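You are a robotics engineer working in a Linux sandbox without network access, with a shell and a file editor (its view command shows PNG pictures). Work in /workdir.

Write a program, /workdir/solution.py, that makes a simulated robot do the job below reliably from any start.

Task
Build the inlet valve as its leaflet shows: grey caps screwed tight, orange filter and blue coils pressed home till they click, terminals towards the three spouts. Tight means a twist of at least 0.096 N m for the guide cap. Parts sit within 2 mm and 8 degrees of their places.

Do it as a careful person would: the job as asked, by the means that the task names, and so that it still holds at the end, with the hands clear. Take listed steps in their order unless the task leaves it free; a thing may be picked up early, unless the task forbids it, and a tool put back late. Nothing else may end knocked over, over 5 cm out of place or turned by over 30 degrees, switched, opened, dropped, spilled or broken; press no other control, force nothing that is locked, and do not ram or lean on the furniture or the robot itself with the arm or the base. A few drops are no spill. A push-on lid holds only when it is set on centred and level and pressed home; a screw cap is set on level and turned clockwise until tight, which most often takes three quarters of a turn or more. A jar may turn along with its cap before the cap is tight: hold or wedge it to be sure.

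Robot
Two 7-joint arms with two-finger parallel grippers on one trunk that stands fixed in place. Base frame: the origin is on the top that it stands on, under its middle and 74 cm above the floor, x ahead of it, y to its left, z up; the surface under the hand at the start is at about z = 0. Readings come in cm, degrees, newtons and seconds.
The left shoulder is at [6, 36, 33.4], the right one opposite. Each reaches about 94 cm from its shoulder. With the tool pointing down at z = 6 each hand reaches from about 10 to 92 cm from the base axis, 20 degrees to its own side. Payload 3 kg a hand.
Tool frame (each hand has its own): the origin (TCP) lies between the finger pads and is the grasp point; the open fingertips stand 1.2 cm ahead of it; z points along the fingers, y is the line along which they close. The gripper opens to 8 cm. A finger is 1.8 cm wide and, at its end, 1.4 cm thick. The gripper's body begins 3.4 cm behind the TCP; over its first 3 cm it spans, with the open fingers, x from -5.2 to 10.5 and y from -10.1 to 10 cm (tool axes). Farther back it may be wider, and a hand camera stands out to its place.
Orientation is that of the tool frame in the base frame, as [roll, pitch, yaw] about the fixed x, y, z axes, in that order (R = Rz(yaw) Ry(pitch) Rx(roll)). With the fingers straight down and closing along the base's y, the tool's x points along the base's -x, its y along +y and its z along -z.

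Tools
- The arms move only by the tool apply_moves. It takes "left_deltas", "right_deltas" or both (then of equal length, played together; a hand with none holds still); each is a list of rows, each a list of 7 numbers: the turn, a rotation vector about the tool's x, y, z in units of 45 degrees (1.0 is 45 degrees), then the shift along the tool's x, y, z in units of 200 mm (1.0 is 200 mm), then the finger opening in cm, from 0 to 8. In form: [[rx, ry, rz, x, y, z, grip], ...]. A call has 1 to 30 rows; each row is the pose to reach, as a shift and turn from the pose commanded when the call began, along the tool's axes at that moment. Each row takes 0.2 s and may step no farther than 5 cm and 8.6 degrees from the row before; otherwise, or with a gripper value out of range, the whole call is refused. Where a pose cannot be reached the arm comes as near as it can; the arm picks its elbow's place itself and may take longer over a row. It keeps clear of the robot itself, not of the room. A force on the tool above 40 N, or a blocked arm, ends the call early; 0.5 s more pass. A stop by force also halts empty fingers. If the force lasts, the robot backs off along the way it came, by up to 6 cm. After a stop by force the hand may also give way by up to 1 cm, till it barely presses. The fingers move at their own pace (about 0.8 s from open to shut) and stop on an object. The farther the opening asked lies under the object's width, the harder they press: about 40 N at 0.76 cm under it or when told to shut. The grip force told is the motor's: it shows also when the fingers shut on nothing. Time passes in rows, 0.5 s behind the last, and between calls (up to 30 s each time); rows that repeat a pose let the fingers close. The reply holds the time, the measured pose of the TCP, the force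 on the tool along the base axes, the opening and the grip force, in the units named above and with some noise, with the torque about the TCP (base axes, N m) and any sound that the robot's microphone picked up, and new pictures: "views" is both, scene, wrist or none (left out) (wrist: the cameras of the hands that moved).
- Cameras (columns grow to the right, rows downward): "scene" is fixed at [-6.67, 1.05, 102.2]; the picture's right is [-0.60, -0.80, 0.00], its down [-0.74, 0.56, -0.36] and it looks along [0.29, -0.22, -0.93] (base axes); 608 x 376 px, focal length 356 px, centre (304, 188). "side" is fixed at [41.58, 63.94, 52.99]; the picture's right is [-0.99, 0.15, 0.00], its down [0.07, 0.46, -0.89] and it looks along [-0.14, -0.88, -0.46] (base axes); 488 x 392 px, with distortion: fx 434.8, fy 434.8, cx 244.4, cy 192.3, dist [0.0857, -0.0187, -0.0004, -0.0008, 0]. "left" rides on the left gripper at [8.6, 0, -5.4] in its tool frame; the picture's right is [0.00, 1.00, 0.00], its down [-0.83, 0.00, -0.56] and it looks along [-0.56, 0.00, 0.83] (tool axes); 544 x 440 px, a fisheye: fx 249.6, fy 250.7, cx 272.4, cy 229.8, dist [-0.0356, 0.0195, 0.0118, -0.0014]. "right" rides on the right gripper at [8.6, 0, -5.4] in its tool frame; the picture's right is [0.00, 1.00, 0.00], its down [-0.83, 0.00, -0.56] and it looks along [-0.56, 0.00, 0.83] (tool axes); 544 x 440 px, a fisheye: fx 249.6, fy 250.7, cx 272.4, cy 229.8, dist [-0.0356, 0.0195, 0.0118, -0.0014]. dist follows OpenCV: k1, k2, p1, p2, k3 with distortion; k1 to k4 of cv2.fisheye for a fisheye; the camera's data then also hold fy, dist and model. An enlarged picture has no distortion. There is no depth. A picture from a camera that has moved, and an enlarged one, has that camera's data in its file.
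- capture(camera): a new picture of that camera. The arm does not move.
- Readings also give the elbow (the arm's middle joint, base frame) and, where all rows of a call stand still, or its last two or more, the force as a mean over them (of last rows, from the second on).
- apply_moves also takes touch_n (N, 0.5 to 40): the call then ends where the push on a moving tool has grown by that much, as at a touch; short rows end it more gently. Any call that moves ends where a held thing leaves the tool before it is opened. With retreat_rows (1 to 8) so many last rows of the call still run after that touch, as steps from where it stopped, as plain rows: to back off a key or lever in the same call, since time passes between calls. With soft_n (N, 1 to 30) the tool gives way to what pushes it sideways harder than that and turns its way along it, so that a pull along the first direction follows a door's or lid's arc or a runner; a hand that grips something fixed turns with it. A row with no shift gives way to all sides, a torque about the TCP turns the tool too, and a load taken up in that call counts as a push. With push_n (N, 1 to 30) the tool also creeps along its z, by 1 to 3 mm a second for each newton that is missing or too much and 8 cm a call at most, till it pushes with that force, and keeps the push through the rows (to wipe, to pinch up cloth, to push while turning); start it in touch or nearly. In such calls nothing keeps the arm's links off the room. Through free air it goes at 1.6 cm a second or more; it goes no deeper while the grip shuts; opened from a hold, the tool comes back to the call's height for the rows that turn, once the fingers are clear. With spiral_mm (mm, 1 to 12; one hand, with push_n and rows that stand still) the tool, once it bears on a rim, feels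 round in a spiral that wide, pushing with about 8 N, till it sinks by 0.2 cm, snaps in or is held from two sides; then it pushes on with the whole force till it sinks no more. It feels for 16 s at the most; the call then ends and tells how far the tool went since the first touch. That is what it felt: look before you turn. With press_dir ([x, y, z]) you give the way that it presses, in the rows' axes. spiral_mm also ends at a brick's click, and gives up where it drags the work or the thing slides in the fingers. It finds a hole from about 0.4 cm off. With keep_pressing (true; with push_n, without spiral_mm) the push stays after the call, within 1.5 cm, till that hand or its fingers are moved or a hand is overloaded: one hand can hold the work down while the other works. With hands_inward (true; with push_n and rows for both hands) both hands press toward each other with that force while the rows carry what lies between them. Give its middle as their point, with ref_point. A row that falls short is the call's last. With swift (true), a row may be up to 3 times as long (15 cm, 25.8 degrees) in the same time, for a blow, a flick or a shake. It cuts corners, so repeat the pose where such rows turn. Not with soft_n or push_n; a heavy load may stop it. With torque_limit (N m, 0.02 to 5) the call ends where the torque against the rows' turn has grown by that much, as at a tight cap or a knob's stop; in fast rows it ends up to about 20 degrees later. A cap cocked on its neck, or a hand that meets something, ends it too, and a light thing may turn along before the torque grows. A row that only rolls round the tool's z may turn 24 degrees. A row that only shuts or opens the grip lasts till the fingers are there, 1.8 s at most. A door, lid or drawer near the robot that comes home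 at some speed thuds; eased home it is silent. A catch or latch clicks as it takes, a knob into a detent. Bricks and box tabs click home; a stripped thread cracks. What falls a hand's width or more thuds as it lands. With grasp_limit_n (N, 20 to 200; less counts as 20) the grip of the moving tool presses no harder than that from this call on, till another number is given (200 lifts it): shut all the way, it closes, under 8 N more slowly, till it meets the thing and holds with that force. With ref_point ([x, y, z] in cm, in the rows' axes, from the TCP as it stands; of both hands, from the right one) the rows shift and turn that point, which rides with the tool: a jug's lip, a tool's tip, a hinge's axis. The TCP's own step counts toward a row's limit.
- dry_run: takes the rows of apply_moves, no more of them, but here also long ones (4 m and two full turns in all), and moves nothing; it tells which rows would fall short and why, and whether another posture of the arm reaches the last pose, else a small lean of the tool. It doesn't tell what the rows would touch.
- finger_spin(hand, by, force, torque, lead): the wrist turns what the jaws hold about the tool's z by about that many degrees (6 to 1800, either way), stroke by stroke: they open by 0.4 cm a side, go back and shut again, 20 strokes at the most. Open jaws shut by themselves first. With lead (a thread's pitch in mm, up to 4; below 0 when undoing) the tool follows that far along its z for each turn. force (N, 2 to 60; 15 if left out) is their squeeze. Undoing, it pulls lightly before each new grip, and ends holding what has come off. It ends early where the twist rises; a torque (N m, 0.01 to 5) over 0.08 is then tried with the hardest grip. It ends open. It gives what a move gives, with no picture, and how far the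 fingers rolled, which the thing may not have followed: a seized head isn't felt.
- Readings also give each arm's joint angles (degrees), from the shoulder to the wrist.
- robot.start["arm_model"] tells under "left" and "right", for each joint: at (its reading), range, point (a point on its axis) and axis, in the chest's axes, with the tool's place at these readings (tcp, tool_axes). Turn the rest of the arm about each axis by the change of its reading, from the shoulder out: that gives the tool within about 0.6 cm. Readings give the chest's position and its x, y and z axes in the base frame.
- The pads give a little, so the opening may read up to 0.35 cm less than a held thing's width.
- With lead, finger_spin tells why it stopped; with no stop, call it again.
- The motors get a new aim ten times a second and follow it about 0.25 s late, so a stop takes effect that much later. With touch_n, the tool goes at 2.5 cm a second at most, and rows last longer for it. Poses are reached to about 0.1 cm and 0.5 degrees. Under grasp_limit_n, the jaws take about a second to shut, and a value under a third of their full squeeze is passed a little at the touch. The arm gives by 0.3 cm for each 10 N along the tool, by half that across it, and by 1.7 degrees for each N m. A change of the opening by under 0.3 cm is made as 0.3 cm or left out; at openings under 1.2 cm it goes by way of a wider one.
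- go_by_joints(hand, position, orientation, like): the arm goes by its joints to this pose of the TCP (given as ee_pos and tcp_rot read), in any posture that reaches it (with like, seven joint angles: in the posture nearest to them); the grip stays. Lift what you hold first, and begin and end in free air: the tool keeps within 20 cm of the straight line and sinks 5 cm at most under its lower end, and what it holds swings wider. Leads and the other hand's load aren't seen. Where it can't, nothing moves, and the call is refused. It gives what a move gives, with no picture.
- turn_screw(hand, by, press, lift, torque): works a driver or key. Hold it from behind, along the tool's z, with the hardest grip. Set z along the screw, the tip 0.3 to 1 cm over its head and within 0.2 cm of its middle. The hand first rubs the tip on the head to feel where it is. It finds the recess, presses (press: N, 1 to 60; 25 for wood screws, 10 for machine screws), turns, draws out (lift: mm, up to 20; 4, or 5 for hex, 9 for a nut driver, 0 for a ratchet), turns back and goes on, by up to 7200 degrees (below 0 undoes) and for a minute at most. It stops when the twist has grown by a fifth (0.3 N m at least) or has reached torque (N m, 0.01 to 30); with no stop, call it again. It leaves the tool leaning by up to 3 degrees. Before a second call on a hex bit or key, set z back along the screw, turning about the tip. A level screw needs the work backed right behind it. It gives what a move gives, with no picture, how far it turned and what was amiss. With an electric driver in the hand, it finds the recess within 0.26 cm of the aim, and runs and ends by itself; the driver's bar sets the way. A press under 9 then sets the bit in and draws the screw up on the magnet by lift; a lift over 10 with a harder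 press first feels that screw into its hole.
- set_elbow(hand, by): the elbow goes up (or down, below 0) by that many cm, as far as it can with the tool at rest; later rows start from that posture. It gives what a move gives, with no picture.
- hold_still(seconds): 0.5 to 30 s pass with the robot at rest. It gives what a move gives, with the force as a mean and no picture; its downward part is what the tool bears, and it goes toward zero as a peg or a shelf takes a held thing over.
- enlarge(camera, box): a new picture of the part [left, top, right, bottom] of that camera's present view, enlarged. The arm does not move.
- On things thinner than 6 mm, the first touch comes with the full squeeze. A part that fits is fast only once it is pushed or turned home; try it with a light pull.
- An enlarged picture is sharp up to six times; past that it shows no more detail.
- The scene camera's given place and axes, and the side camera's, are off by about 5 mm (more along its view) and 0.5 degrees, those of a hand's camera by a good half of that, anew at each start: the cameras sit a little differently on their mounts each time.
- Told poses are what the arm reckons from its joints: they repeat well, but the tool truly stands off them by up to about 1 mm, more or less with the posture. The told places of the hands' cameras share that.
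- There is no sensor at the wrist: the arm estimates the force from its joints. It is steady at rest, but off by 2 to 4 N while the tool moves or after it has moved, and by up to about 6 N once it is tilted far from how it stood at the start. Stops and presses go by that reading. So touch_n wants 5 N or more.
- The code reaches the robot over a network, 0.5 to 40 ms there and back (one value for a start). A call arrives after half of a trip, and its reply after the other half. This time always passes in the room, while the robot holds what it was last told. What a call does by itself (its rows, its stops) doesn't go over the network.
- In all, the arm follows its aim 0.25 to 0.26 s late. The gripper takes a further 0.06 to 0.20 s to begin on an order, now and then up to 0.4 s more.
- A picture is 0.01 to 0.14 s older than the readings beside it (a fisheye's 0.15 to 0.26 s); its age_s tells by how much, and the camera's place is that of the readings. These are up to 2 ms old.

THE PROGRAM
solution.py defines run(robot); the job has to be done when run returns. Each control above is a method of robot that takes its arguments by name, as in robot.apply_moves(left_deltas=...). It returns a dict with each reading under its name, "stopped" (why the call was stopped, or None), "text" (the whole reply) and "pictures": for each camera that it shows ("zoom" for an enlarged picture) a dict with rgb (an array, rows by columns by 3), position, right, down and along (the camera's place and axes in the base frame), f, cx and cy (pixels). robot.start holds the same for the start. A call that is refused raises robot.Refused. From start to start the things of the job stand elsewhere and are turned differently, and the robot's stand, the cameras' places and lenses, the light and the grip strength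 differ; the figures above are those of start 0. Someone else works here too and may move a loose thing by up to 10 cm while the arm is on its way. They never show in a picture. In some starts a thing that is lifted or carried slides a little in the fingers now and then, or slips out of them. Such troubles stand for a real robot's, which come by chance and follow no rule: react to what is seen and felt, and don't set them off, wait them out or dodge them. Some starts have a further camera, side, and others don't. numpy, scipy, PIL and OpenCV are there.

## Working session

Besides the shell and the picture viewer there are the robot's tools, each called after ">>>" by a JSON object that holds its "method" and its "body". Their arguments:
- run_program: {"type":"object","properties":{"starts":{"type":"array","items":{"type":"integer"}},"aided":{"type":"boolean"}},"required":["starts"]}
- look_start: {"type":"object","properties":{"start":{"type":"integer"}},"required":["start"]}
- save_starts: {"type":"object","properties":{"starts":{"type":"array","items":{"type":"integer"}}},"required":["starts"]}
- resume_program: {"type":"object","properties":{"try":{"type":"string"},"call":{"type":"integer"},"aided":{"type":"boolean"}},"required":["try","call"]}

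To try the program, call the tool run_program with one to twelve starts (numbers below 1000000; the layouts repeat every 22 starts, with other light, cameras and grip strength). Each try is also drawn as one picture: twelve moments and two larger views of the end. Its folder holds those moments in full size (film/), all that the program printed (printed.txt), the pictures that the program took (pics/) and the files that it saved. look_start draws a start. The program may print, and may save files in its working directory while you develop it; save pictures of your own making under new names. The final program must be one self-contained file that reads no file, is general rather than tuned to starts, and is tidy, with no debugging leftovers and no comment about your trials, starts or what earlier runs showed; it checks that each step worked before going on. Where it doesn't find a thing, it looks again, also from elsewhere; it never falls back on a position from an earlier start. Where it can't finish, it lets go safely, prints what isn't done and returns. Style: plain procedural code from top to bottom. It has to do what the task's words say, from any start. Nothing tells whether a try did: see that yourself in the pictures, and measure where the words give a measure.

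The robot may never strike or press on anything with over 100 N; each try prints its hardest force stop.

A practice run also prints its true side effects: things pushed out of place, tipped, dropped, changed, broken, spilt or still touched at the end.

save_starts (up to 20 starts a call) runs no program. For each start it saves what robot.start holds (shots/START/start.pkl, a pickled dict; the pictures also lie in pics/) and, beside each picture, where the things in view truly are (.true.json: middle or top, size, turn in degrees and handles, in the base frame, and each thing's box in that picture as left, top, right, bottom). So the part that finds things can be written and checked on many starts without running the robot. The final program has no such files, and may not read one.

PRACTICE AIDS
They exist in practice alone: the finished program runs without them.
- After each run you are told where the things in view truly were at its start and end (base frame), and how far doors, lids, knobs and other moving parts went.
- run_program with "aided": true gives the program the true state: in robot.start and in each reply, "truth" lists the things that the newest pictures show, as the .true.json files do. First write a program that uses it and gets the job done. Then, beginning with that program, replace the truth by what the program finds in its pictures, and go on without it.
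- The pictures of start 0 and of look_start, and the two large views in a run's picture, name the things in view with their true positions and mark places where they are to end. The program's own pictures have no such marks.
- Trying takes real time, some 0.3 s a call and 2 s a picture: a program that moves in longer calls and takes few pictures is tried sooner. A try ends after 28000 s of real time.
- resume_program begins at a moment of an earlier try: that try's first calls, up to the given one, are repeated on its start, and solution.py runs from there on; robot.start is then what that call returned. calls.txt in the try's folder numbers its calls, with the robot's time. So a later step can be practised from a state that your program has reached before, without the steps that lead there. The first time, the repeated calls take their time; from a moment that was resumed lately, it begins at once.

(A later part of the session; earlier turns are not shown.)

View /workdir/v/a.png

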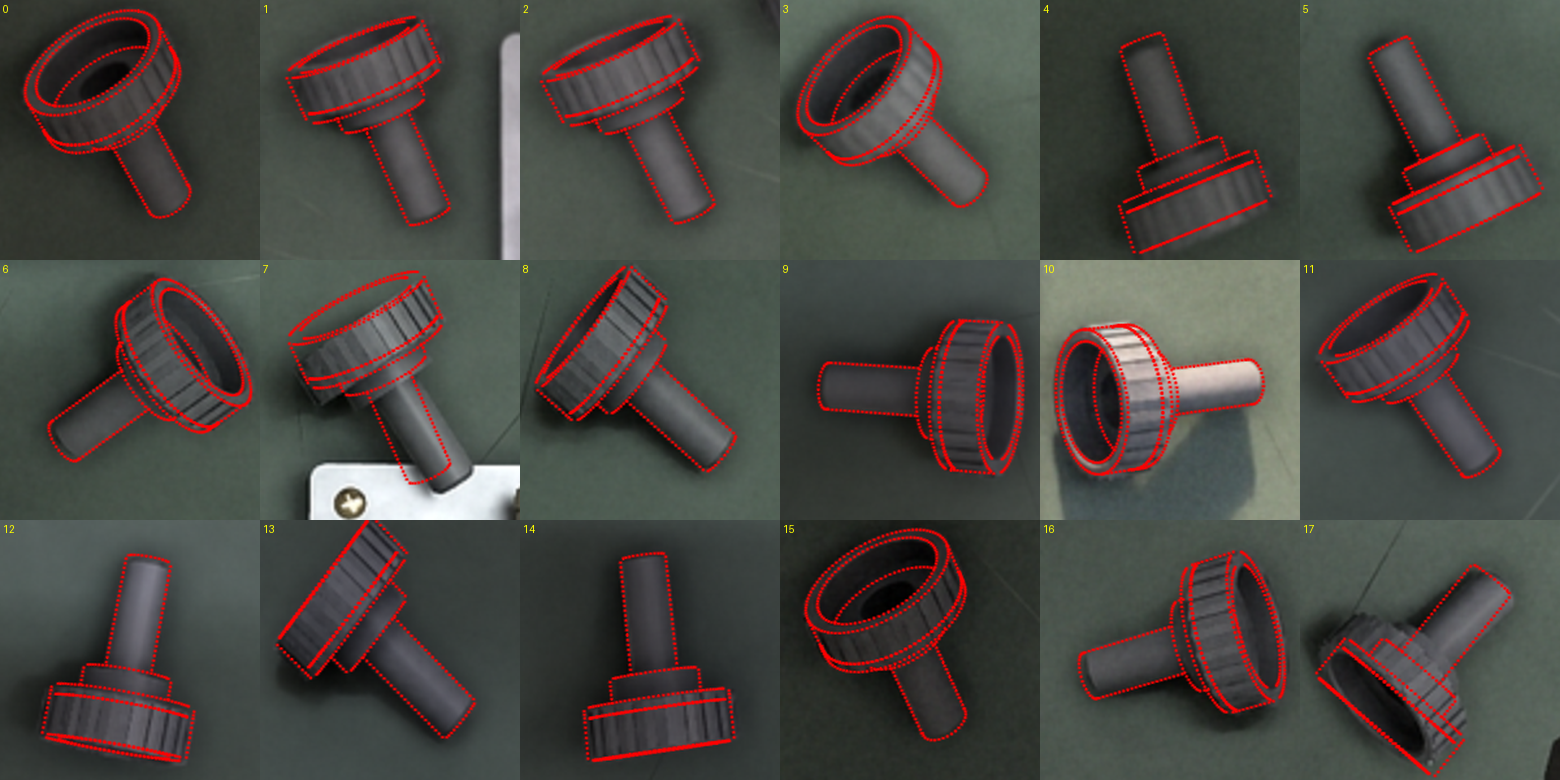

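```bash
cd /workdir && ls -la . src dev runs | head -100 && wc -l src/*.py dev/*.py
```

```text
.:
total 164
drwxr-xr-x  9 agent agent  4096 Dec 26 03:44 .
drwxr-xr-x 22 root  root   4096 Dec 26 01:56 ..
-rw-r--r--  1 agent agent   774 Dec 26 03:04 c1.py
drwxr-xr-x  2 agent agent  4096 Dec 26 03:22 dev
-rw-r--r--  1 agent agent  1433 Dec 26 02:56 e.py
-rw-r--r--  1 agent agent  3082 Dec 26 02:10 kin.py
-rw-r--r--  1 agent agent   988 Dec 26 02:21 m1.py
-rw-r--r--  1 agent agent  1225 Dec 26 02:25 m2.py
-rw-r--r--  1 agent agent  3264 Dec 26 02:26 m3.py
-rw-r--r--  1 agent agent  1044 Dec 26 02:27 m4.py
-rw-r--r--  1 agent agent   839 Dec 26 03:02 m5.py
-rw-r--r--  1 agent agent  4687 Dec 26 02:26 meas.py
-rw-r--r--  1 agent agent   800 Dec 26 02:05 mont.py
drwxr-xr-x  2 agent agent  4096 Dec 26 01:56 pics
drwxr-xr-x 34 agent agent  4096 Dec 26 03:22 runs
drwxr-xr-x 42 agent agent  4096 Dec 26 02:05 shots
-rw-r--r--  1 agent agent   219 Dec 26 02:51 show.sh
-rw-r--r--  1 agent agent 29722 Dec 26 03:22 solution.py
-rw-r--r--  1 agent agent  1385 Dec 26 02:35 sph.py
drwxr-xr-x  2 agent agent  4096 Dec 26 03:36 src
drwxr-xr-x  3 agent agent  4096 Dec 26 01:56 start0
-rw-r--r--  1 agent agent  1157 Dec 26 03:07 t1.py
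-rw-r--r--  1 agent agent  1280 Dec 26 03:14 t2.py
-rw-r--r--  1 agent agent  2426 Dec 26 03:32 t3.py
-rw-r--r--  1 agent agent   750 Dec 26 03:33 t4.py
-rw-r--r--  1 agent agent   555 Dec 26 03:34 t5.py
-rw-r--r--  1 agent agent  1562 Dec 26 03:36 t6.py
-rw-r--r--  1 agent agent   937 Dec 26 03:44 t7.py
-rw-r--r--  1 agent agent  1249 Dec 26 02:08 tools.py
drwxr-xr-x  2 agent agent  4096 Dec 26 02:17 v
-rw-r--r--  1 agent agent  6152 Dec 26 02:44 xlib.py

dev:
total 24
drwxr-xr-x 2 agent agent 4096 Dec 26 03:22 .
drwxr-xr-x 9 agent agent 4096 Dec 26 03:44 ..
-rw-r--r-- 1 agent agent 4026 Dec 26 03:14 collect.py
-rw-r--r-- 1 agent agent 2812 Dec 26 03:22 legs.py
-rw-r--r-- 1 agent agent 1783 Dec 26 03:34 lib.py
-rw-r--r-- 1 agent agent 1236 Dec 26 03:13 mock0.py

runs:
total 136
drwxr-xr-x 34 agent agent 4096 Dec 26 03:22 .
drwxr-xr-x  9 agent agent 4096 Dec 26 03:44 ..
drwxr-xr-x  4 agent agent 4096 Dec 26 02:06 003_start0
drwxr-xr-x  4 agent agent 4096 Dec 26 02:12 004_start0
drwxr-xr-x  4 agent agent 4096 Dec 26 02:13 005_start0
drwxr-xr-x  4 agent agent 4096 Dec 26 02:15 006_start0
drwxr-xr-x  4 agent agent 4096 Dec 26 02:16 007_start0
drwxr-xr-x  4 agent agent 4096 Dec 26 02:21 008_start0
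drwxr-xr-x  4 agent agent 4096 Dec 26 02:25 009_start0
drwxr-xr-x  4 agent agent 4096 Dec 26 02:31 010_start0
drwxr-xr-x  3 agent agent 4096 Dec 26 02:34 011_start0
drwxr-xr-x  4 agent agent 4096 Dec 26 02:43 012_start0
drwxr-xr-x  4 agent agent 4096 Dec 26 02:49 013_start0
drwxr-xr-x  4 agent agent 4096 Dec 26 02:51 014_start0
drwxr-xr-x  4 agent agent 4096 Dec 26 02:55 015_start0
drwxr-xr-x  4 agent agent 4096 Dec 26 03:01 016_start0
drwxr-xr-x  4 agent agent 4096 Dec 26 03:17 017_start0
drwxr-xr-x  4 agent agent 4096 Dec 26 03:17 017_start1
drwxr-xr-x  4 agent agent 4096 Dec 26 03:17 017_start2
drwxr-xr-x  4 agent agent 4096 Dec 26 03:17 017_start6
drwxr-xr-x  4 agent agent 4096 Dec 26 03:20 018_start10
drwxr-xr-x  4 agent agent 4096 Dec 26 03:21 018_start11
drwxr-xr-x  4 agent agent 4096 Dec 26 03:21 018_start12
drwxr-xr-x  4 agent agent 4096 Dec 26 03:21 018_start13
drwxr-xr-x  4 agent agent 4096 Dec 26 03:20 018_start14
drwxr-xr-x  4 agent agent 4096 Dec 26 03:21 018_start15
drwxr-xr-x  4 agent agent 4096 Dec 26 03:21 018_start3
drwxr-xr-x  4 agent agent 4096 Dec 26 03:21 018_start4
drwxr-xr-x  4 agent agent 4096 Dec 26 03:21 018_start5
drwxr-xr-x  4 agent agent 4096 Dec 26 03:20 018_start7
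drwxr-xr-x  4 agent agent 4096 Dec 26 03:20 018_start8
drwxr-xr-x  4 agent agent 4096 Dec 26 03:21 018_start9
drwxr-xr-x  4 agent agent 4096 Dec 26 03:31 019_start1
drwxr-xr-x  4 agent agent 4096 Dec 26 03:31 019_start2

src:
total 60
drwxr-xr-x 2 agent agent  4096 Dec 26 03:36 .
drwxr-xr-x 9 agent agent  4096 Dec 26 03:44 ..
-rw-r--r-- 1 agent agent 14644 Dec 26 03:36 a_geometry.py
-rw-r--r-- 1 agent agent 11262 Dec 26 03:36 b_motion.py
-rw-r--r-- 1 agent agent  2112 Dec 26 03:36 c_camera.py
-rw-r--r-- 1 agent agent 13372 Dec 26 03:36 d_vision.py
-rw-r--r-- 1 agent agent  3953 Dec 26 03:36 e_survey.py
  321 src/a_geometry.py
  253 src/b_motion.py
   51 src/c_camera.py
  238 src/d_vision.py
   75 src/e_survey.py
   69 dev/collect.py
   50 dev/legs.py
   34 dev/lib.py
   22 dev/mock0.py
 1113 total
```

```bash
cd /workdir && cat src/a_geometry.py
```

```text
"""Builds the inlet valve: filter, diaphragms, plungers, guide caps, coils.

Lengths are in cm and angles in degrees. A pose is a 4 x 4 matrix in the base frame. A thing is a
dict with its kind and its pose; its own frame has the origin in the middle of its underside and z
along its axis. The program maps the bench with the hand cameras, finds each part, stands it up
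where that is needed, carries it to the valve, feels it into place and looks at the result.
"""
import time
from functools import lru_cache

import cv2
import numpy as np
from numpy.linalg import inv, norm
from scipy import ndimage
from scipy.sparse.csgraph import dijkstra
from scipy.spatial.transform import Rotation

# ---------------------------------------------------------------- the robot

HANDS = ("left", "right")
SHOULDER = {"left": np.array([6.0, 36.0, 33.4]), "right": np.array([6.0, -36.0, 33.4])}
MIRROR = {"left": -1.0, "right": 1.0}
LIMITS = np.array([[-164, 164], [-99, 99], [-164, 164], [6, 174], [-164, 164], [-33, 179], [-209, 119]], float)
LINK_OFFSET = (0, 0, 0, 8.25, -8.25, 0, 8.8)
LINK_LENGTH = (0, 0, 31.6, 0, 38.4, 0, 0)
LINK_TWIST = (0, -1, 1, 1, -1, 1, 1)
TOOL_LENGTH = 20.7
PARKED = np.array([0.0, -25.0, 0.0, 100.0, 0.0, 90.0, 0.0])

# Balls that cover an arm: link, centre in the link's frame, radius. The hand's come last.
ARM_BALLS = [
    (0, 0, -7, 0, 6), (0, 0, -3, 0, 6), (0, 0, 0, -11, 6), (0, 0, 0, -17, 6),
    (1, 0, 0, 3, 6), (1, 0, 0, 7, 6), (1, 0, -11, 0, 6), (1, 0, -17, 0, 6),
    (2, 0, 0, -5, 6), (2, 0, 0, -10, 6), (2, 8.25, 6, 0, 6), (2, 8.25, 2, 0, 6),
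    (3, 0, 0, 2, 6), (3, 0, 0, 6, 6), (3, -8.25, 10, 0, 6), (3, -7, 5.5, 0, 6),
    (4, 0, 0, -22, 6), (4, 0, 5, -18, 5), (4, 0, 8, -13, 4), (4, 0, 9, -7, 4), (4, 0, 4.5, 0, 5.5),
    (4, 0, 8, 0, 5), (5, 0, 0, -0.5, 5.2), (5, 8.8, 3.5, 0, 4.8), (5, 8.8, -1.5, 0, 4.8),
    (6, 0, 0, -13.5, 4.7), (6, 0, 5.5, -12.5, 3.2), (6, 0, -5.5, -12.5, 3.2)]
HAND_BALLS = [(6, 0, y, z, 3.1) for y in (-7.5, -3.75, 0, 3.75, 7.5) for z in (-5.7, -8.2)] + [
    (6, -3.2, 0, -7.5, 2.8), (6, 8.8, 0, -5.8, 2.2), (6, 5, 0, -8.5, 1.5),
    (6, 0, -4.5, -1, 2.4), (6, 0, 4.5, -1, 2.4), (6, 0, 0, 2, 2.6)]
BALLS = np.array(ARM_BALLS + HAND_BALLS, float)
BALL_LINK = BALLS[:, 0].astype(int)
OF_HAND = np.arange(len(BALLS)) >= len(ARM_BALLS)
BALL_PAIRS = np.nonzero((BALL_LINK[None] - BALL_LINK[:, None] >= 4)
                        | (OF_HAND[None] & (np.arange(len(BALLS)) < 19)[:, None]))

# ---------------------------------------------------------------- shapes

# A solid is an upright prism: centre x, y, half sides x, y, corner radius, bore radius, foot, top, colour.
PLAIN, GREY, DARK, LIGHT, ORANGE, BLUE, WOOD, BENCH = range(8)


def drum(radius, foot, top, colour=PLAIN, bore=0.0, x=0.0, y=0.0):
    return x, y, 0, 0, radius, bore, foot, top, colour


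def block(xs, ys, zs, colour=PLAIN, corner=0.0, bore=0.0):
    return (np.mean(xs), np.mean(ys), np.ptp(xs) / 2 - corner, np.ptp(ys) / 2 - corner, corner, bore,
            min(zs), max(zs), colour)


SEATS = (5.2, 0.0, -5.2)
INLET = 5.6
SHAPES = {kind: np.array(solids, float) for kind, solids in {
    "filter": [drum(0.95, 0, 1.3), drum(1.2, 1.3, 1.5, ORANGE),
               block((-0.75, 0.75), (-0.2, 0.2), (1.5, 2.8), ORANGE)],
    "diaphragm": [drum(1.2, 0, 0.3, DARK), drum(0.6, 0.3, 1.3, LIGHT, bore=0.42)],
    "plunger": [drum(0.35, 0, 2.6), drum(0.235, 2.6, 3.2)],
    "cap": [drum(1.79, 0, 0.95, GREY, bore=1.5), drum(1.79, 0.95, 1.2, GREY), drum(1.1, 1.2, 1.8, GREY),
            drum(0.575, 1.8, 4.65, GREY)],
    "coil": [block((-0.75, 0.75), (-1.62, 1.62), (0, 2.8), LIGHT, bore=0.6),
             block((-1.4, 1.4), (-1.5, 1.5), (0.12, 2.68), BLUE, corner=0.3, bore=0.6),
             block((1.4, 1.9), (-1.1, 1.1), (1.2, 2.37), BLUE),
             block((1.9, 2.8), (0.23, 0.87), (1.76, 1.84)), block((1.9, 2.8), (-0.87, -0.23), (1.76, 1.84))],
    "rack": [block((-6, 6), (-1.6, 1.6), (0, 1.0), WOOD)],
    "valve": [block((-5.1, 8.05), (-10.9, 10.9), (0, 0.8), LIGHT, corner=0.4),
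              block((-0.9, 0.9), (-8, 8), (0.8, 2.5)), block((1, INLET), (-0.75, 0.75), (0.8, 2.5)),
              drum(1.3, 0.8, 4.4, bore=1.01, x=INLET)]
    + [block((-0.9, 0.9), (8 * side, 10.6 * side), (0.8, 1.8), DARK) for side in (-1, 1)]
    + [solid for y in SEATS for solid in (
        drum(1.7, 0.8, 2.9, y=y), drum(1.45, 2.9, 3.55, bore=1.23, y=y), drum(0.4, 2.9, 3.1, DARK, y=y),
        block((-4.3, -1.5), (y - 0.62, y + 0.62), (1.3, 2.5)))],
    "stand": [block((-11, 7.5), (-4.5, 4.5), (0, 12), corner=2)]
    + [solid for y in (-36, 36) for solid in (
        drum(7.4, 0, 4, x=6, y=y), drum(6.6, 4, 14, x=6, y=y),
        block((-10, 5), (y - 9.8, y + 9.8), (0, 3), corner=1),
        block((-9, 5), (y - 7.5, y + 7.5), (3, 12), corner=3))],
}.items()}
CAMERA_POLE = np.array([[0.0, 0.0, 10.0], [-20.0, 0.0, 85.0]])


def hand_solids(opening):
    """The gripper in its tool frame; the two fingertips come first."""
    half = opening / 2
    fingers = [block((-x, x), (side * (half + inner), side * (half + outer)), zs)
               for x, inner, outer, zs in ((0.88, 0, 1.45, (-0.55, 1.2)), (0.95, 0.75, 2.05, (-1.4, -0.55)),
                                           (1.05, 0.75, 2.65, (-3.4, -1.4))) for side in (-1, 1)]
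    return np.array(fingers + [block((-2.6, 2.6), (-10.2, 10.2), (-10.3, -3.4), corner=1),
                               block((-5.2, -2.6), (-2.5, 2.5), (-10, -4.6)),
                               block((6.8, 10.6), (-1.5, 1.5), (-7.8, -3.8)),
                               block((2.6, 6.8), (-0.6, 0.6), (-10.3, -6))])


# ---------------------------------------------------------------- what is known at present

X, Y, Z = np.eye(3)
robot = None
now = {}  # the latest readings
asked = {}  # the opening asked of each hand
refused = {hand: [] for hand in HANDS}  # postures that the robot would not go to
held = {}  # the part that a hand holds, with its pose in the tool frame
lenses = {}  # a first picture of each hand's camera, for its data
mount = {}  # how far each hand's camera sits off its told place
bench_tint = {}  # the colour of the bench in each hand's camera
things = []  # the valve, the rack and the parts that lie about or are fitted
bench = {}  # the wall, and the distance to whatever else stands on the bench


class Trouble(Exception):
    """A step that did not work out and may be tried again."""


# ---------------------------------------------------------------- geometry

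def dot(a, b):
    return (a * b).sum(-1)


def unit(v):
    return v / (norm(v, axis=-1, keepdims=True) + 1e-12)


def angle_between(a, b):
    return np.degrees(np.arccos(np.clip(dot(unit(a), unit(b)), -1, 1)))


def pose(place=(0, 0, 0), axes=np.eye(3)):
    result = np.eye(4)
    result[:3, :3], result[:3, 3] = axes, place
    return result


def turn(axis, degrees):
    return pose(axes=Rotation.from_rotvec(axis * degrees, degrees=True).as_matrix())


def spin_of(change):
    return Rotation.from_matrix(change[:3, :3]).as_rotvec(degrees=True)


def carry(frame, points):
    return np.asarray(points) @ frame[:3, :3].T + frame[:3, 3]


def raised(frame, height):
    return pose(height * Z) @ frame


def pointing_down(yaw, lean=0.0):
    """The tool's attitude with its camera towards yaw; a lean above zero lowers the camera."""
    return turn(Z, yaw) @ turn(X, 180) @ turn(Y, -lean)


def distances(solids, points):
    """The signed distance of each point to each solid."""
    off = points[..., None, :2] - solids[:, :2]
    out = np.abs(off) - solids[:, 2:4]
    ox, oy = out[..., 0], out[..., 1]
    side = np.hypot(np.maximum(ox, 0), np.maximum(oy, 0)) + np.minimum(np.maximum(ox, oy), 0) - solids[:, 4]
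    side = np.where(solids[:, 5] > 0, np.maximum(side, solids[:, 5] - np.hypot(off[..., 0], off[..., 1])), side)
    up = np.maximum(solids[:, 6] - points[..., None, 2], points[..., None, 2] - solids[:, 7])
    return np.hypot(np.maximum(side, 0), np.maximum(up, 0)) + np.minimum(np.maximum(side, up), 0)


def edges_of(solids, spacing):
    """Points along the edges of solids, each with the edge's direction."""
    rows = []
    for x, y, hx, hy, radius, bore, foot, top, _ in solids:
        rim = []
        for r, ax, ay in ((radius, hx, hy), (bore, 0, 0)):
            count = 4 * int(np.ceil(np.pi * r / 2 / spacing))
            for a in (np.arange(count) + 0.5) * 2 * np.pi / max(count, 1):
                c, s = np.cos(a), np.sin(a)
                rim.append((r * c + ax * np.sign(c), r * s + ay * np.sign(s), -s, c))
        for side in (-1, 1):
            rim += [(t, side * (hy + radius), 1, 0) for t in spread(-hx, hx, spacing)]
            rim += [(side * (hx + radius), t, 0, 1) for t in spread(-hy, hy, spacing)]
        rows += [(x + u, y + v, z, du, dv, 0) for u, v, du, dv in rim for z in (foot, top)]
        if radius == 0:
            rows += [(x + u, y + v, z, 0, 0, 1) for u in (-hx, hx) for v in (-hy, hy)
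                     for z in spread(foot, top, spacing)]
    return np.array(rows)


def spread(low, high, spacing):
    count = int(np.ceil((high - low) / spacing))
    return low + (np.arange(count) + 0.5) * (high - low) / max(count, 1)


def corners_of(solids):
    return np.array([(x + u * (hx + 0.7 * r), y + v * (hy + 0.7 * r), z) for x, y, hx, hy, r, _, foot, top, _ in solids
                     for u in (-1, 1) for v in (-1, 1) for z in (foot, top)])


HULLS = {kind: np.vstack([edges_of(solids, 0.5)[:, :3], corners_of(solids)]) for kind, solids in SHAPES.items()}
MIDDLES = {kind: (hull.min(0) + hull.max(0)) / 2 for kind, hull in HULLS.items()}
HALVES = {kind: np.ptp(hull, axis=0) / 2 for kind, hull in HULLS.items()}
RADII = {kind: norm(hull - MIDDLES[kind], axis=1).max() for kind, hull in HULLS.items()}


def middle(thing):
    return carry(thing["pose"], MIDDLES[thing["kind"]])


def resting(kind, attitude, place, floor=0.0):
    """The pose of a part in this attitude that touches the floor, its middle over place."""
    centre = carry(attitude, MIDDLES[kind])
    return pose((place[0] - centre[0], place[1] - centre[1], floor - carry(attitude, HULLS[kind])[:, 2].min())) @ attitude


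def tilt_of(thing):
    return angle_between(thing["pose"][:3, 2], Z)


# ---------------------------------------------------------------- kinematics

def joint_signs(hand):
    m = MIRROR[hand]
    return np.array([m, 1, m, -1, m, -1, m])


def link_frames(hand, joints):
    """Axes and origins of the seven links for each posture; the last is the tool's."""
    angles = np.radians(np.atleast_2d(joints) * joint_signs(hand) + [0, 0, 0, 0, 0, 180, 180])
    axes = np.tile(np.eye(3), (len(angles), 1, 1))
    origin = np.tile(SHOULDER[hand], (len(angles), 1))
    all_axes, origins = [], []
    for j in range(7):
        x, y, z = axes[..., 0], axes[..., 1], axes[..., 2]
        if LINK_TWIST[j]:
            y, z = LINK_TWIST[j] * z, -LINK_TWIST[j] * y
        origin = origin + LINK_OFFSET[j] * x + LINK_LENGTH[j] * z
        c, s = np.cos(angles[:, j:j + 1]), np.sin(angles[:, j:j + 1])
        axes = np.stack([c * x + s * y, c * y - s * x, z], -1)
        all_axes.append(axes)
        origins.append(origin)
    origins[6] = origin + TOOL_LENGTH * axes[..., 2]
    return np.stack(all_axes, 1), np.stack(origins, 1)


def tool_at(hand, joints):
    axes, origins = link_frames(hand, joints)
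    return pose(origins[0, 6], axes[0, 6])


def postures(hand, goal):
    """The postures that reach a pose, for all settings of the last joint in steps."""
    last = np.tile(np.arange(LIMITS[6, 0] + 2, LIMITS[6, 1], 5.0), 4)
    wrist_side = np.repeat([1, 1, -1, -1], len(last) // 4)
    shoulder_side = np.repeat([1, -1, 1, -1], len(last) // 4)
    t7 = np.radians(MIRROR[hand] * last + 180)[:, None]
    x6, y6 = np.cos(t7) * goal[:3, 0] - np.sin(t7) * goal[:3, 1], -goal[:3, 2]
    span = goal[:3, 3] + TOOL_LENGTH * y6 - LINK_OFFSET[6] * x6 - SHOULDER[hand]
    length = norm(span, axis=1)
    upper, fore = np.hypot(LINK_LENGTH[2], LINK_OFFSET[3]), np.hypot(LINK_LENGTH[4], LINK_OFFSET[3])
    upper_bend, fore_bend = np.arctan2(LINK_OFFSET[3], LINK_LENGTH[2]), np.arctan2(LINK_OFFSET[3], LINK_LENGTH[4])
    with np.errstate(invalid="ignore"):
        t4 = np.arccos((upper ** 2 + fore ** 2 - length ** 2) / (2 * upper * fore)) - np.pi - upper_bend - fore_bend
        beta = np.arccos((fore ** 2 + length ** 2 - upper ** 2) / (2 * fore * length)) + fore_bend
        dx, dy = dot(span, x6), dot(span, y6)
        t6 = np.pi / 2 - np.arctan2(dy, dx) - wrist_side * np.arccos(length * np.cos(beta) / np.hypot(dx, dy))
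    s6, c6, s4, c4 = (f(t)[:, None] for t in (t6, t4) for f in (np.sin, np.cos))
    z5, x5 = s6 * x6 + c6 * y6, c6 * x6 - s6 * y6
    x4 = -unit(span - dot(span, z5)[:, None] * z5)
    z4 = np.cross(x4, z5)
    z3, x3 = s4 * x4 + c4 * z5, c4 * x4 - s4 * z5
    angles = np.stack([np.arctan2(shoulder_side * z3[:, 1], shoulder_side * z3[:, 0]),
                       shoulder_side * np.arccos(np.clip(z3[:, 2], -1, 1)),
                       np.arctan2(-shoulder_side * z4[:, 2], -shoulder_side * x3[:, 2]), t4,
                       np.arctan2(-dot(x5, z4), dot(x5, x4)), t6 - np.pi, t7[:, 0]], 1)
    joints = (np.degrees(angles) * joint_signs(hand) + 180) % 360 - 180
    joints[:, 6] = last
    return joints[leeway(joints) > 0]


def leeway(joints):
    """How far the tightest joint is from the end of its range."""
    return np.minimum(joints - LIMITS[:, 0], LIMITS[:, 1] - joints).min(-1)


def jacobians(hand, axes, origins):
    """How the tool moves for each joint; a radian of its turn counts as 20 cm."""
    spins = axes[..., 2] * joint_signs(hand)[:, None]
    return np.concatenate([np.cross(spins, origins[:, 6:] - origins), 20 * spins], -1)


def follow(hand, joints, goal):
    """Where postures end when the tool goes straight to a pose nearby, and how far each falls short."""
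    for _ in range(5):
        axes, origins = link_frames(hand, joints)
        spin = np.cross(axes[:, 6].transpose(0, 2, 1), goal[:3, :3].T).sum(1) / 2
        short = np.hstack([goal[:3, 3] - origins[:, 6], 20 * spin])
        rates = jacobians(hand, axes, origins)
        step = rates @ np.linalg.solve(rates.transpose(0, 2, 1) @ rates + 0.5 * np.eye(6), short[..., None])
        joints = joints + np.degrees(np.clip(step[..., 0], -0.3, 0.3))
    return joints, norm(short, axis=1)


def tool(hand):
    return pose(now[hand + "_ee_pos"], Rotation.from_euler("xyz", now[hand + "_tcp_rot"], degrees=True).as_matrix())


def joints_of(hand):
    return np.array(now[hand + "_joint angles"], float)


def other(hand):
    return HANDS[1 - HANDS.index(hand)]
```

```bash
cd /workdir && cat src/b_motion.py src/c_camera.py
```

```text
# ---------------------------------------------------------------- clearance

MAP_CORNER = np.array([-15.0, -100.0, 0.0])
MAP_CELLS = (106, 150, 45)  # of 1 cm each
TALLEST = 28  # what is taken to stand wherever the bench top has not been seen
HOVER = 14.0  # the least height of the TCP between two steps


def free_space(points):
    """How far points are from the walls and from the foreign things on the bench."""
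    cells = np.moveaxis(points - MAP_CORNER, -1, 0)
    mapped = ndimage.map_coordinates(bench["distance"], cells, order=1, mode="nearest")
    return np.minimum(mapped, np.minimum(points[..., 1] - bench["side wall"], bench["far wall"] - points[..., 0]))


def balls_at(hand, joints):
    axes, origins = link_frames(hand, joints)
    return origins[:, BALL_LINK] + np.einsum("nkij,kj->nki", axes[:, BALL_LINK], BALLS[:, 1:4])


def arm_gap(hand, joints, other_joints, with_hand):
    """For each posture, how near the arm comes to the room, to the other arm and to itself."""
    centres, radii = balls_at(hand, joints), BALLS[:, 4]
    first, second = BALL_PAIRS
    own = norm(centres[:, first] - centres[:, second], axis=-1) - radii[first] - radii[second]
    partner = (norm(centres[:, :, None] - balls_at(other(hand), other_joints)[0], axis=-1) - radii).min(-1) - 4
    pole = CAMERA_POLE[1] - CAMERA_POLE[0]
    along = np.clip(dot(centres - CAMERA_POLE[0], pole) / dot(pole, pole), 0, 1)
    gaps = np.minimum(partner, norm(centres - CAMERA_POLE[0] - along[..., None] * pole, axis=-1) - 5.5)
    moving = (BALL_LINK >= 2) & (with_hand | ~OF_HAND)
    points = centres[:, moving]
    drums = [drum(RADII[thing["kind"]], 0, top_of(thing), x=middle(thing)[0], y=middle(thing)[1]) for thing in things]
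    low = distances(np.vstack([SHAPES["stand"]] + drums), points).min(-1)
    gaps[:, moving] = np.minimum.reduce([gaps[:, moving], low, free_space(points), points[..., 2]])
    shunned = [np.abs(joints - posture)[..., :6].max(-1) / 4 - 2 for posture in refused[hand]]
    return np.minimum.reduce([(gaps - radii).min(1), own.min(1) + 0.5] + [np.atleast_1d(gap) for gap in shunned])


def top_of(thing):
    return (HULLS[thing["kind"]] @ thing["pose"][2, :3]).max() + thing["pose"][2, 3]


@lru_cache(maxsize=None)
def hand_model(opening):
    """The gripper's solids, its body with a margin, and points on their edges."""
    solids = hand_solids(opening)
    solids[6:, 2:4] += 0.25
    solids[6:, 6:8] += (-0.25, 0.25)
    return solids, np.vstack([edges_of(solids[:6], 0.6)[:, :3], corners_of(solids), edges_of(solids[6:], 1.2)[:, :3]])


def gap_between(solids, points, frame, thing):
    """How near a body, given by solids and points in its own frame, comes to a thing; 2 cm at the most."""
    kind = thing["kind"]
    change = inv(thing["pose"]) @ frame
    local = carry(change, points)
    near = local[(np.abs(local - MIDDLES[kind]) < HALVES[kind] + 2).all(1)]
    back = carry(inv(change), HULLS[kind])
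    back = back[((back > points.min(0) - 2) & (back < points.max(0) + 2)).all(1)]
    return min(distances(SHAPES[kind], near).min(initial=2), distances(solids, back).min(initial=2))


def hand_gap(frame, opening, obstacles):
    """How near the gripper comes to the room and to these things on its way down to a pose."""
    solids, points = hand_model(round(opening, 1))
    placed = carry(frame, points)
    if placed[:, 2].min() < 0.1:
        return -1.0
    gap = min(free_space(placed).min() - 0.3, distances(SHAPES["stand"], placed).min() - 0.5)
    for thing in obstacles:
        if gap > 0 and norm(middle(thing) - frame[:3, 3]) < RADII[thing["kind"]] + 15:
            gap = min([gap] + [gap_between(solids, points, raised(frame, up), thing) for up in (0, 1)])
    return gap


# ---------------------------------------------------------------- planning the arm's way

def steps_between(start, goal, shift, degrees):
    """Poses along the straight way, each within a shift and a turn of the one before."""
    move, spin = goal[:3, 3] - start[:3, 3], spin_of(inv(start) @ goal)
    count = int(max(1, np.ceil(norm(move) / shift), np.ceil(norm(spin) / degrees)))
    return [pose(move * k / count) @ start @ turn(spin, k / count) for k in range(1, count + 1)]


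def reach(hand, frames):
    """The cost and the posture in which to begin a pass along straight lines through these poses."""
    joints = postures(hand, frames[0])
    joints = joints[leeway(joints) > 4]
    if not len(joints):
        return np.inf, None
    passed, cost = [joints], np.abs(joints - joints_of(hand)).max(1) / 120
    for start, goal in zip(frames, frames[1:]):
        for frame in steps_between(start, goal, 6, 25):
            joints, short = follow(hand, joints, frame)
            cost = np.where((short < 0.05) & (leeway(joints) > 2), cost, np.inf)
        passed.append(joints)
    fit = np.isfinite(cost)
    if not fit.any():
        return np.inf, None
    passed, cost = np.array(passed)[:, fit], cost[fit]
    gap = np.min([arm_gap(hand, joints, PARKED, with_hand=k == 0) for k, joints in enumerate(passed)], 0)
    agility = np.linalg.svd(jacobians(hand, *link_frames(hand, passed.reshape(-1, 7))), compute_uv=False)[:, -1]
    cost = (cost + np.maximum(0, 5 - gap) ** 2 / 4 + np.maximum(0, 18 - leeway(passed).min(0)) ** 2 / 60
            + np.maximum(0, 7 - agility.reshape(len(passed), -1).min(0)) ** 2 / 4 + np.maximum(0, passed[0, :, 3] - 158) / 3
            + np.where(gap < 0.8, np.inf, 0))
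    return cost.min(), passed[0, cost.argmin()]


def joint_line(start, goal):
    return np.linspace(start, goal, int(np.abs(goal - start).max() / 3) + 2)


def route(hand, goal):
    """Postures through which the arm can swing from where it is to the goal posture."""
    ends, resting_arm = np.array([joints_of(hand), goal]), joints_of(other(hand))
    end_gaps = arm_gap(hand, ends, resting_arm, with_hand=True)

    def clear(joints):
        away = np.abs(joints[:, None] - ends).max(-1)
        wanted = np.minimum(2.5, (end_gaps - 0.3 + 0.05 * away).min(1))
        return (arm_gap(hand, joints, resting_arm, with_hand=True) >= wanted) & ((leeway(joints) > 3) | (away.min(1) < 9))

    if clear(joint_line(*ends)).all():
        return [goal]
    stops = [PARKED[None], (PARKED + ends) / 2]
    for joints in ends[:, None]:
        for _ in range(5):
            joints = follow(hand, joints, raised(tool_at(hand, joints), 7))[0]
            stops.append(joints)
    stops = np.vstack(stops)
    chance = np.random.default_rng()
    for scatter in (20, 45):
        share = chance.random((200, 1))
        mixed = share * chance.choice(stops, 200) + (1 - share) * chance.choice(stops, 200)
        stops = np.vstack([stops, np.clip(mixed + chance.normal(0, scatter, mixed.shape), *(LIMITS + (8, -8)).T)])
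    stops = np.vstack([ends, stops[clear(stops) & (stops[:, 3] < 160)]])
    cost = np.abs(stops[:, None] - stops).max(-1) + norm(stops[:, None] - stops, axis=-1) / 2 + 30
    checked = set()
    for _ in range(1500):
        towards = dijkstra(cost, indices=1, return_predecessors=True)[1]
        if towards[0] < 0:
            break
        path = [0]
        while path[-1] != 1:
            path.append(towards[path[-1]])
        for leg in zip(path, path[1:]):
            if leg not in checked and not clear(joint_line(*stops[list(leg)])).all():
                cost[leg] = cost[leg[::-1]] = 0
                break
            checked.add(leg)
        else:
            return list(stops[path[1:]])
    raise Trouble(f"the {hand} arm finds no clear way")


def short_legs(hand, start, goal):
    """Splits a swing into legs on which the tool neither strays far from the straight line nor sinks."""
    places = link_frames(hand, joint_line(start, goal))[1][:, 6]
    stray = norm(places - np.linspace(places[0], places[-1], len(places)), axis=1).max()
    if stray < 15 and places[:, 2].min() > min(places[0, 2], places[-1, 2]) - 3:
        return [goal]
    half = (start + goal) / 2
    return short_legs(hand, start, half) + short_legs(hand, half, goal)


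# ---------------------------------------------------------------- moving

def command(name, **arguments):
    try:
        reply = getattr(robot, name)(**arguments)
    except robot.Refused as refusal:
        raise Trouble(f"{name} was refused: {refusal}")
    now.update(reply)
    return reply


def rows_for(hand, frames):
    changes = [inv(tool(hand)) @ frame for frame in frames]
    return {hand + "_deltas": [[*map(float, spin_of(change) / 45), *map(float, change[:3, 3] / 20), float(asked[hand])]
                               for change in changes]}


def glide(hand, goal, pace=3.0, **options):
    """Takes the tool straight to a pose, pace cm a row."""
    pace = max(pace, norm(goal[:3, 3] - tool(hand)[:3, 3]) / 29)
    return command("apply_moves", **rows_for(hand, steps_between(tool(hand), goal, pace, 8)), **options)


def stand(hand, rows, **options):
    """Rows that keep the pose, for the fingers or for a push."""
    return command("apply_moves", **rows_for(hand, [tool(hand)] * rows), **options)


def set_opening(hand, opening, **options):
    asked[hand] = opening
    return stand(hand, 1, **options)


def rise(hand, height):
    if tool(hand)[2, 3] < height - 0.5:
        glide(hand, raised(tool(hand), height - tool(hand)[2, 3]))


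def swing(hand, goal):
    """Takes the arm to a posture by its joints."""
    for _ in range(4):
        if np.abs(joints_of(hand) - goal).max() < 1:
            return
        if any(np.array_equal(goal, posture) for posture in refused[hand][-1:]):
            break
        stops = [joints_of(hand)] + route(hand, goal)
        for stop in [end for leg in zip(stops, stops[1:]) for end in short_legs(hand, *leg)]:
            frame = tool_at(hand, stop)
            angles = Rotation.from_matrix(frame[:3, :3]).as_euler("xyz", degrees=True)
            try:
                reply = command("go_by_joints", hand=hand, position=frame[:3, 3].tolist(), orientation=angles.tolist(),
                                like=stop.tolist())
            except Trouble:
                refused[hand].append(stop)
                break
            if reply["stopped"]:
                raise Trouble(f"the {hand} arm was stopped on its way: {reply['stopped']}")
            if np.abs(joints_of(hand) - stop).max() > 15:
                break
        else:
            return
    raise Trouble(f"the {hand} arm does not take the posture asked")


def travel(hand, goal):
    """Parks the other arm and takes this one to a posture."""
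    if change_cost(hand):
        swing(other(hand), PARKED)
    swing(hand, goal)


def cheapest(options):
    """Of options (cost, hand, poses to pass, anything else) the best that an arm can do, and the posture for it."""
    best, chosen, posture = np.inf, None, None
    for option in sorted(options, key=lambda option: option[0] + change_cost(option[1])):
        cost = option[0] + change_cost(option[1])
        if cost + 0.5 >= best:
            break
        more, joints = reach(option[1], option[2])
        if cost + more < best:
            best, chosen, posture = cost + more, option, joints
    return best, chosen, posture


def change_cost(hand):
    return 1.5 if np.abs(joints_of(other(hand)) - PARKED).max() > 8 else 0.0


# ---------------------------------------------------------------- cameras

def view_of(picture, hand):
    """A hand camera's picture with the pose at which the camera is told to be."""
    told = pose(picture["position"], np.column_stack([picture[axis] for axis in ("right", "down", "along")]))
    return dict(picture, hand=hand, told=told, tool=tool(hand), opening=now[hand + "_opening"])


def camera_of(view):
    return view["told"] @ mount[view["hand"]]


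def pixels(view, points, camera=None):
    """Where points of the base frame show in a picture."""
    camera = camera_of(view) if camera is None else camera
    local = (points - camera[:3, 3]) @ camera[:3, :3]
    if view.get("model") == "fisheye":
        angle = np.minimum(np.arctan2(np.hypot(local[..., :1], local[..., 1:2]), local[..., 2:]), 1.5)
        flat = unit(local[..., :2]) * angle * np.polyval([*view["dist"][::-1], 1], angle ** 2)
    else:
        flat = local[..., :2] / np.maximum(local[..., 2:], 0.1)
    return flat * (view["f"], view.get("fy", view["f"])) + (view["cx"], view["cy"])


def sample(image, places):
    """The image's values at a grid of pixel places, zero outside of it."""
    if not places.size:
        return np.zeros(places.shape[:2] + image.shape[2:])
    return cv2.remap(image, places.astype(np.float32), None, cv2.INTER_LINEAR)


def let_settle():
    """Waits till a picture shows the arm at rest."""
    command("hold_still", seconds=0.5)


def wide_view(hand):
    return view_of(command("capture", camera=hand)["pictures"][hand], hand)


def close_view(hand, point, radius):
    """An enlarged picture of what lies within a radius of a point."""
    lens = lenses[hand]
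    camera = tool(hand) @ inv(lens["tool"]) @ lens["told"] @ mount[hand]
    half = lens["f"] * np.arctan(radius / norm(point - camera[:3, 3]))
    size = np.array(lens["rgb"].shape[1::-1]) - 1.0
    centre = np.clip(pixels(lens, point, camera), half, size - half)
    return view_of(command("enlarge", camera=hand, box=[*map(float, centre - half), *map(float, centre + half)])
                   ["pictures"]["zoom"], hand)
```

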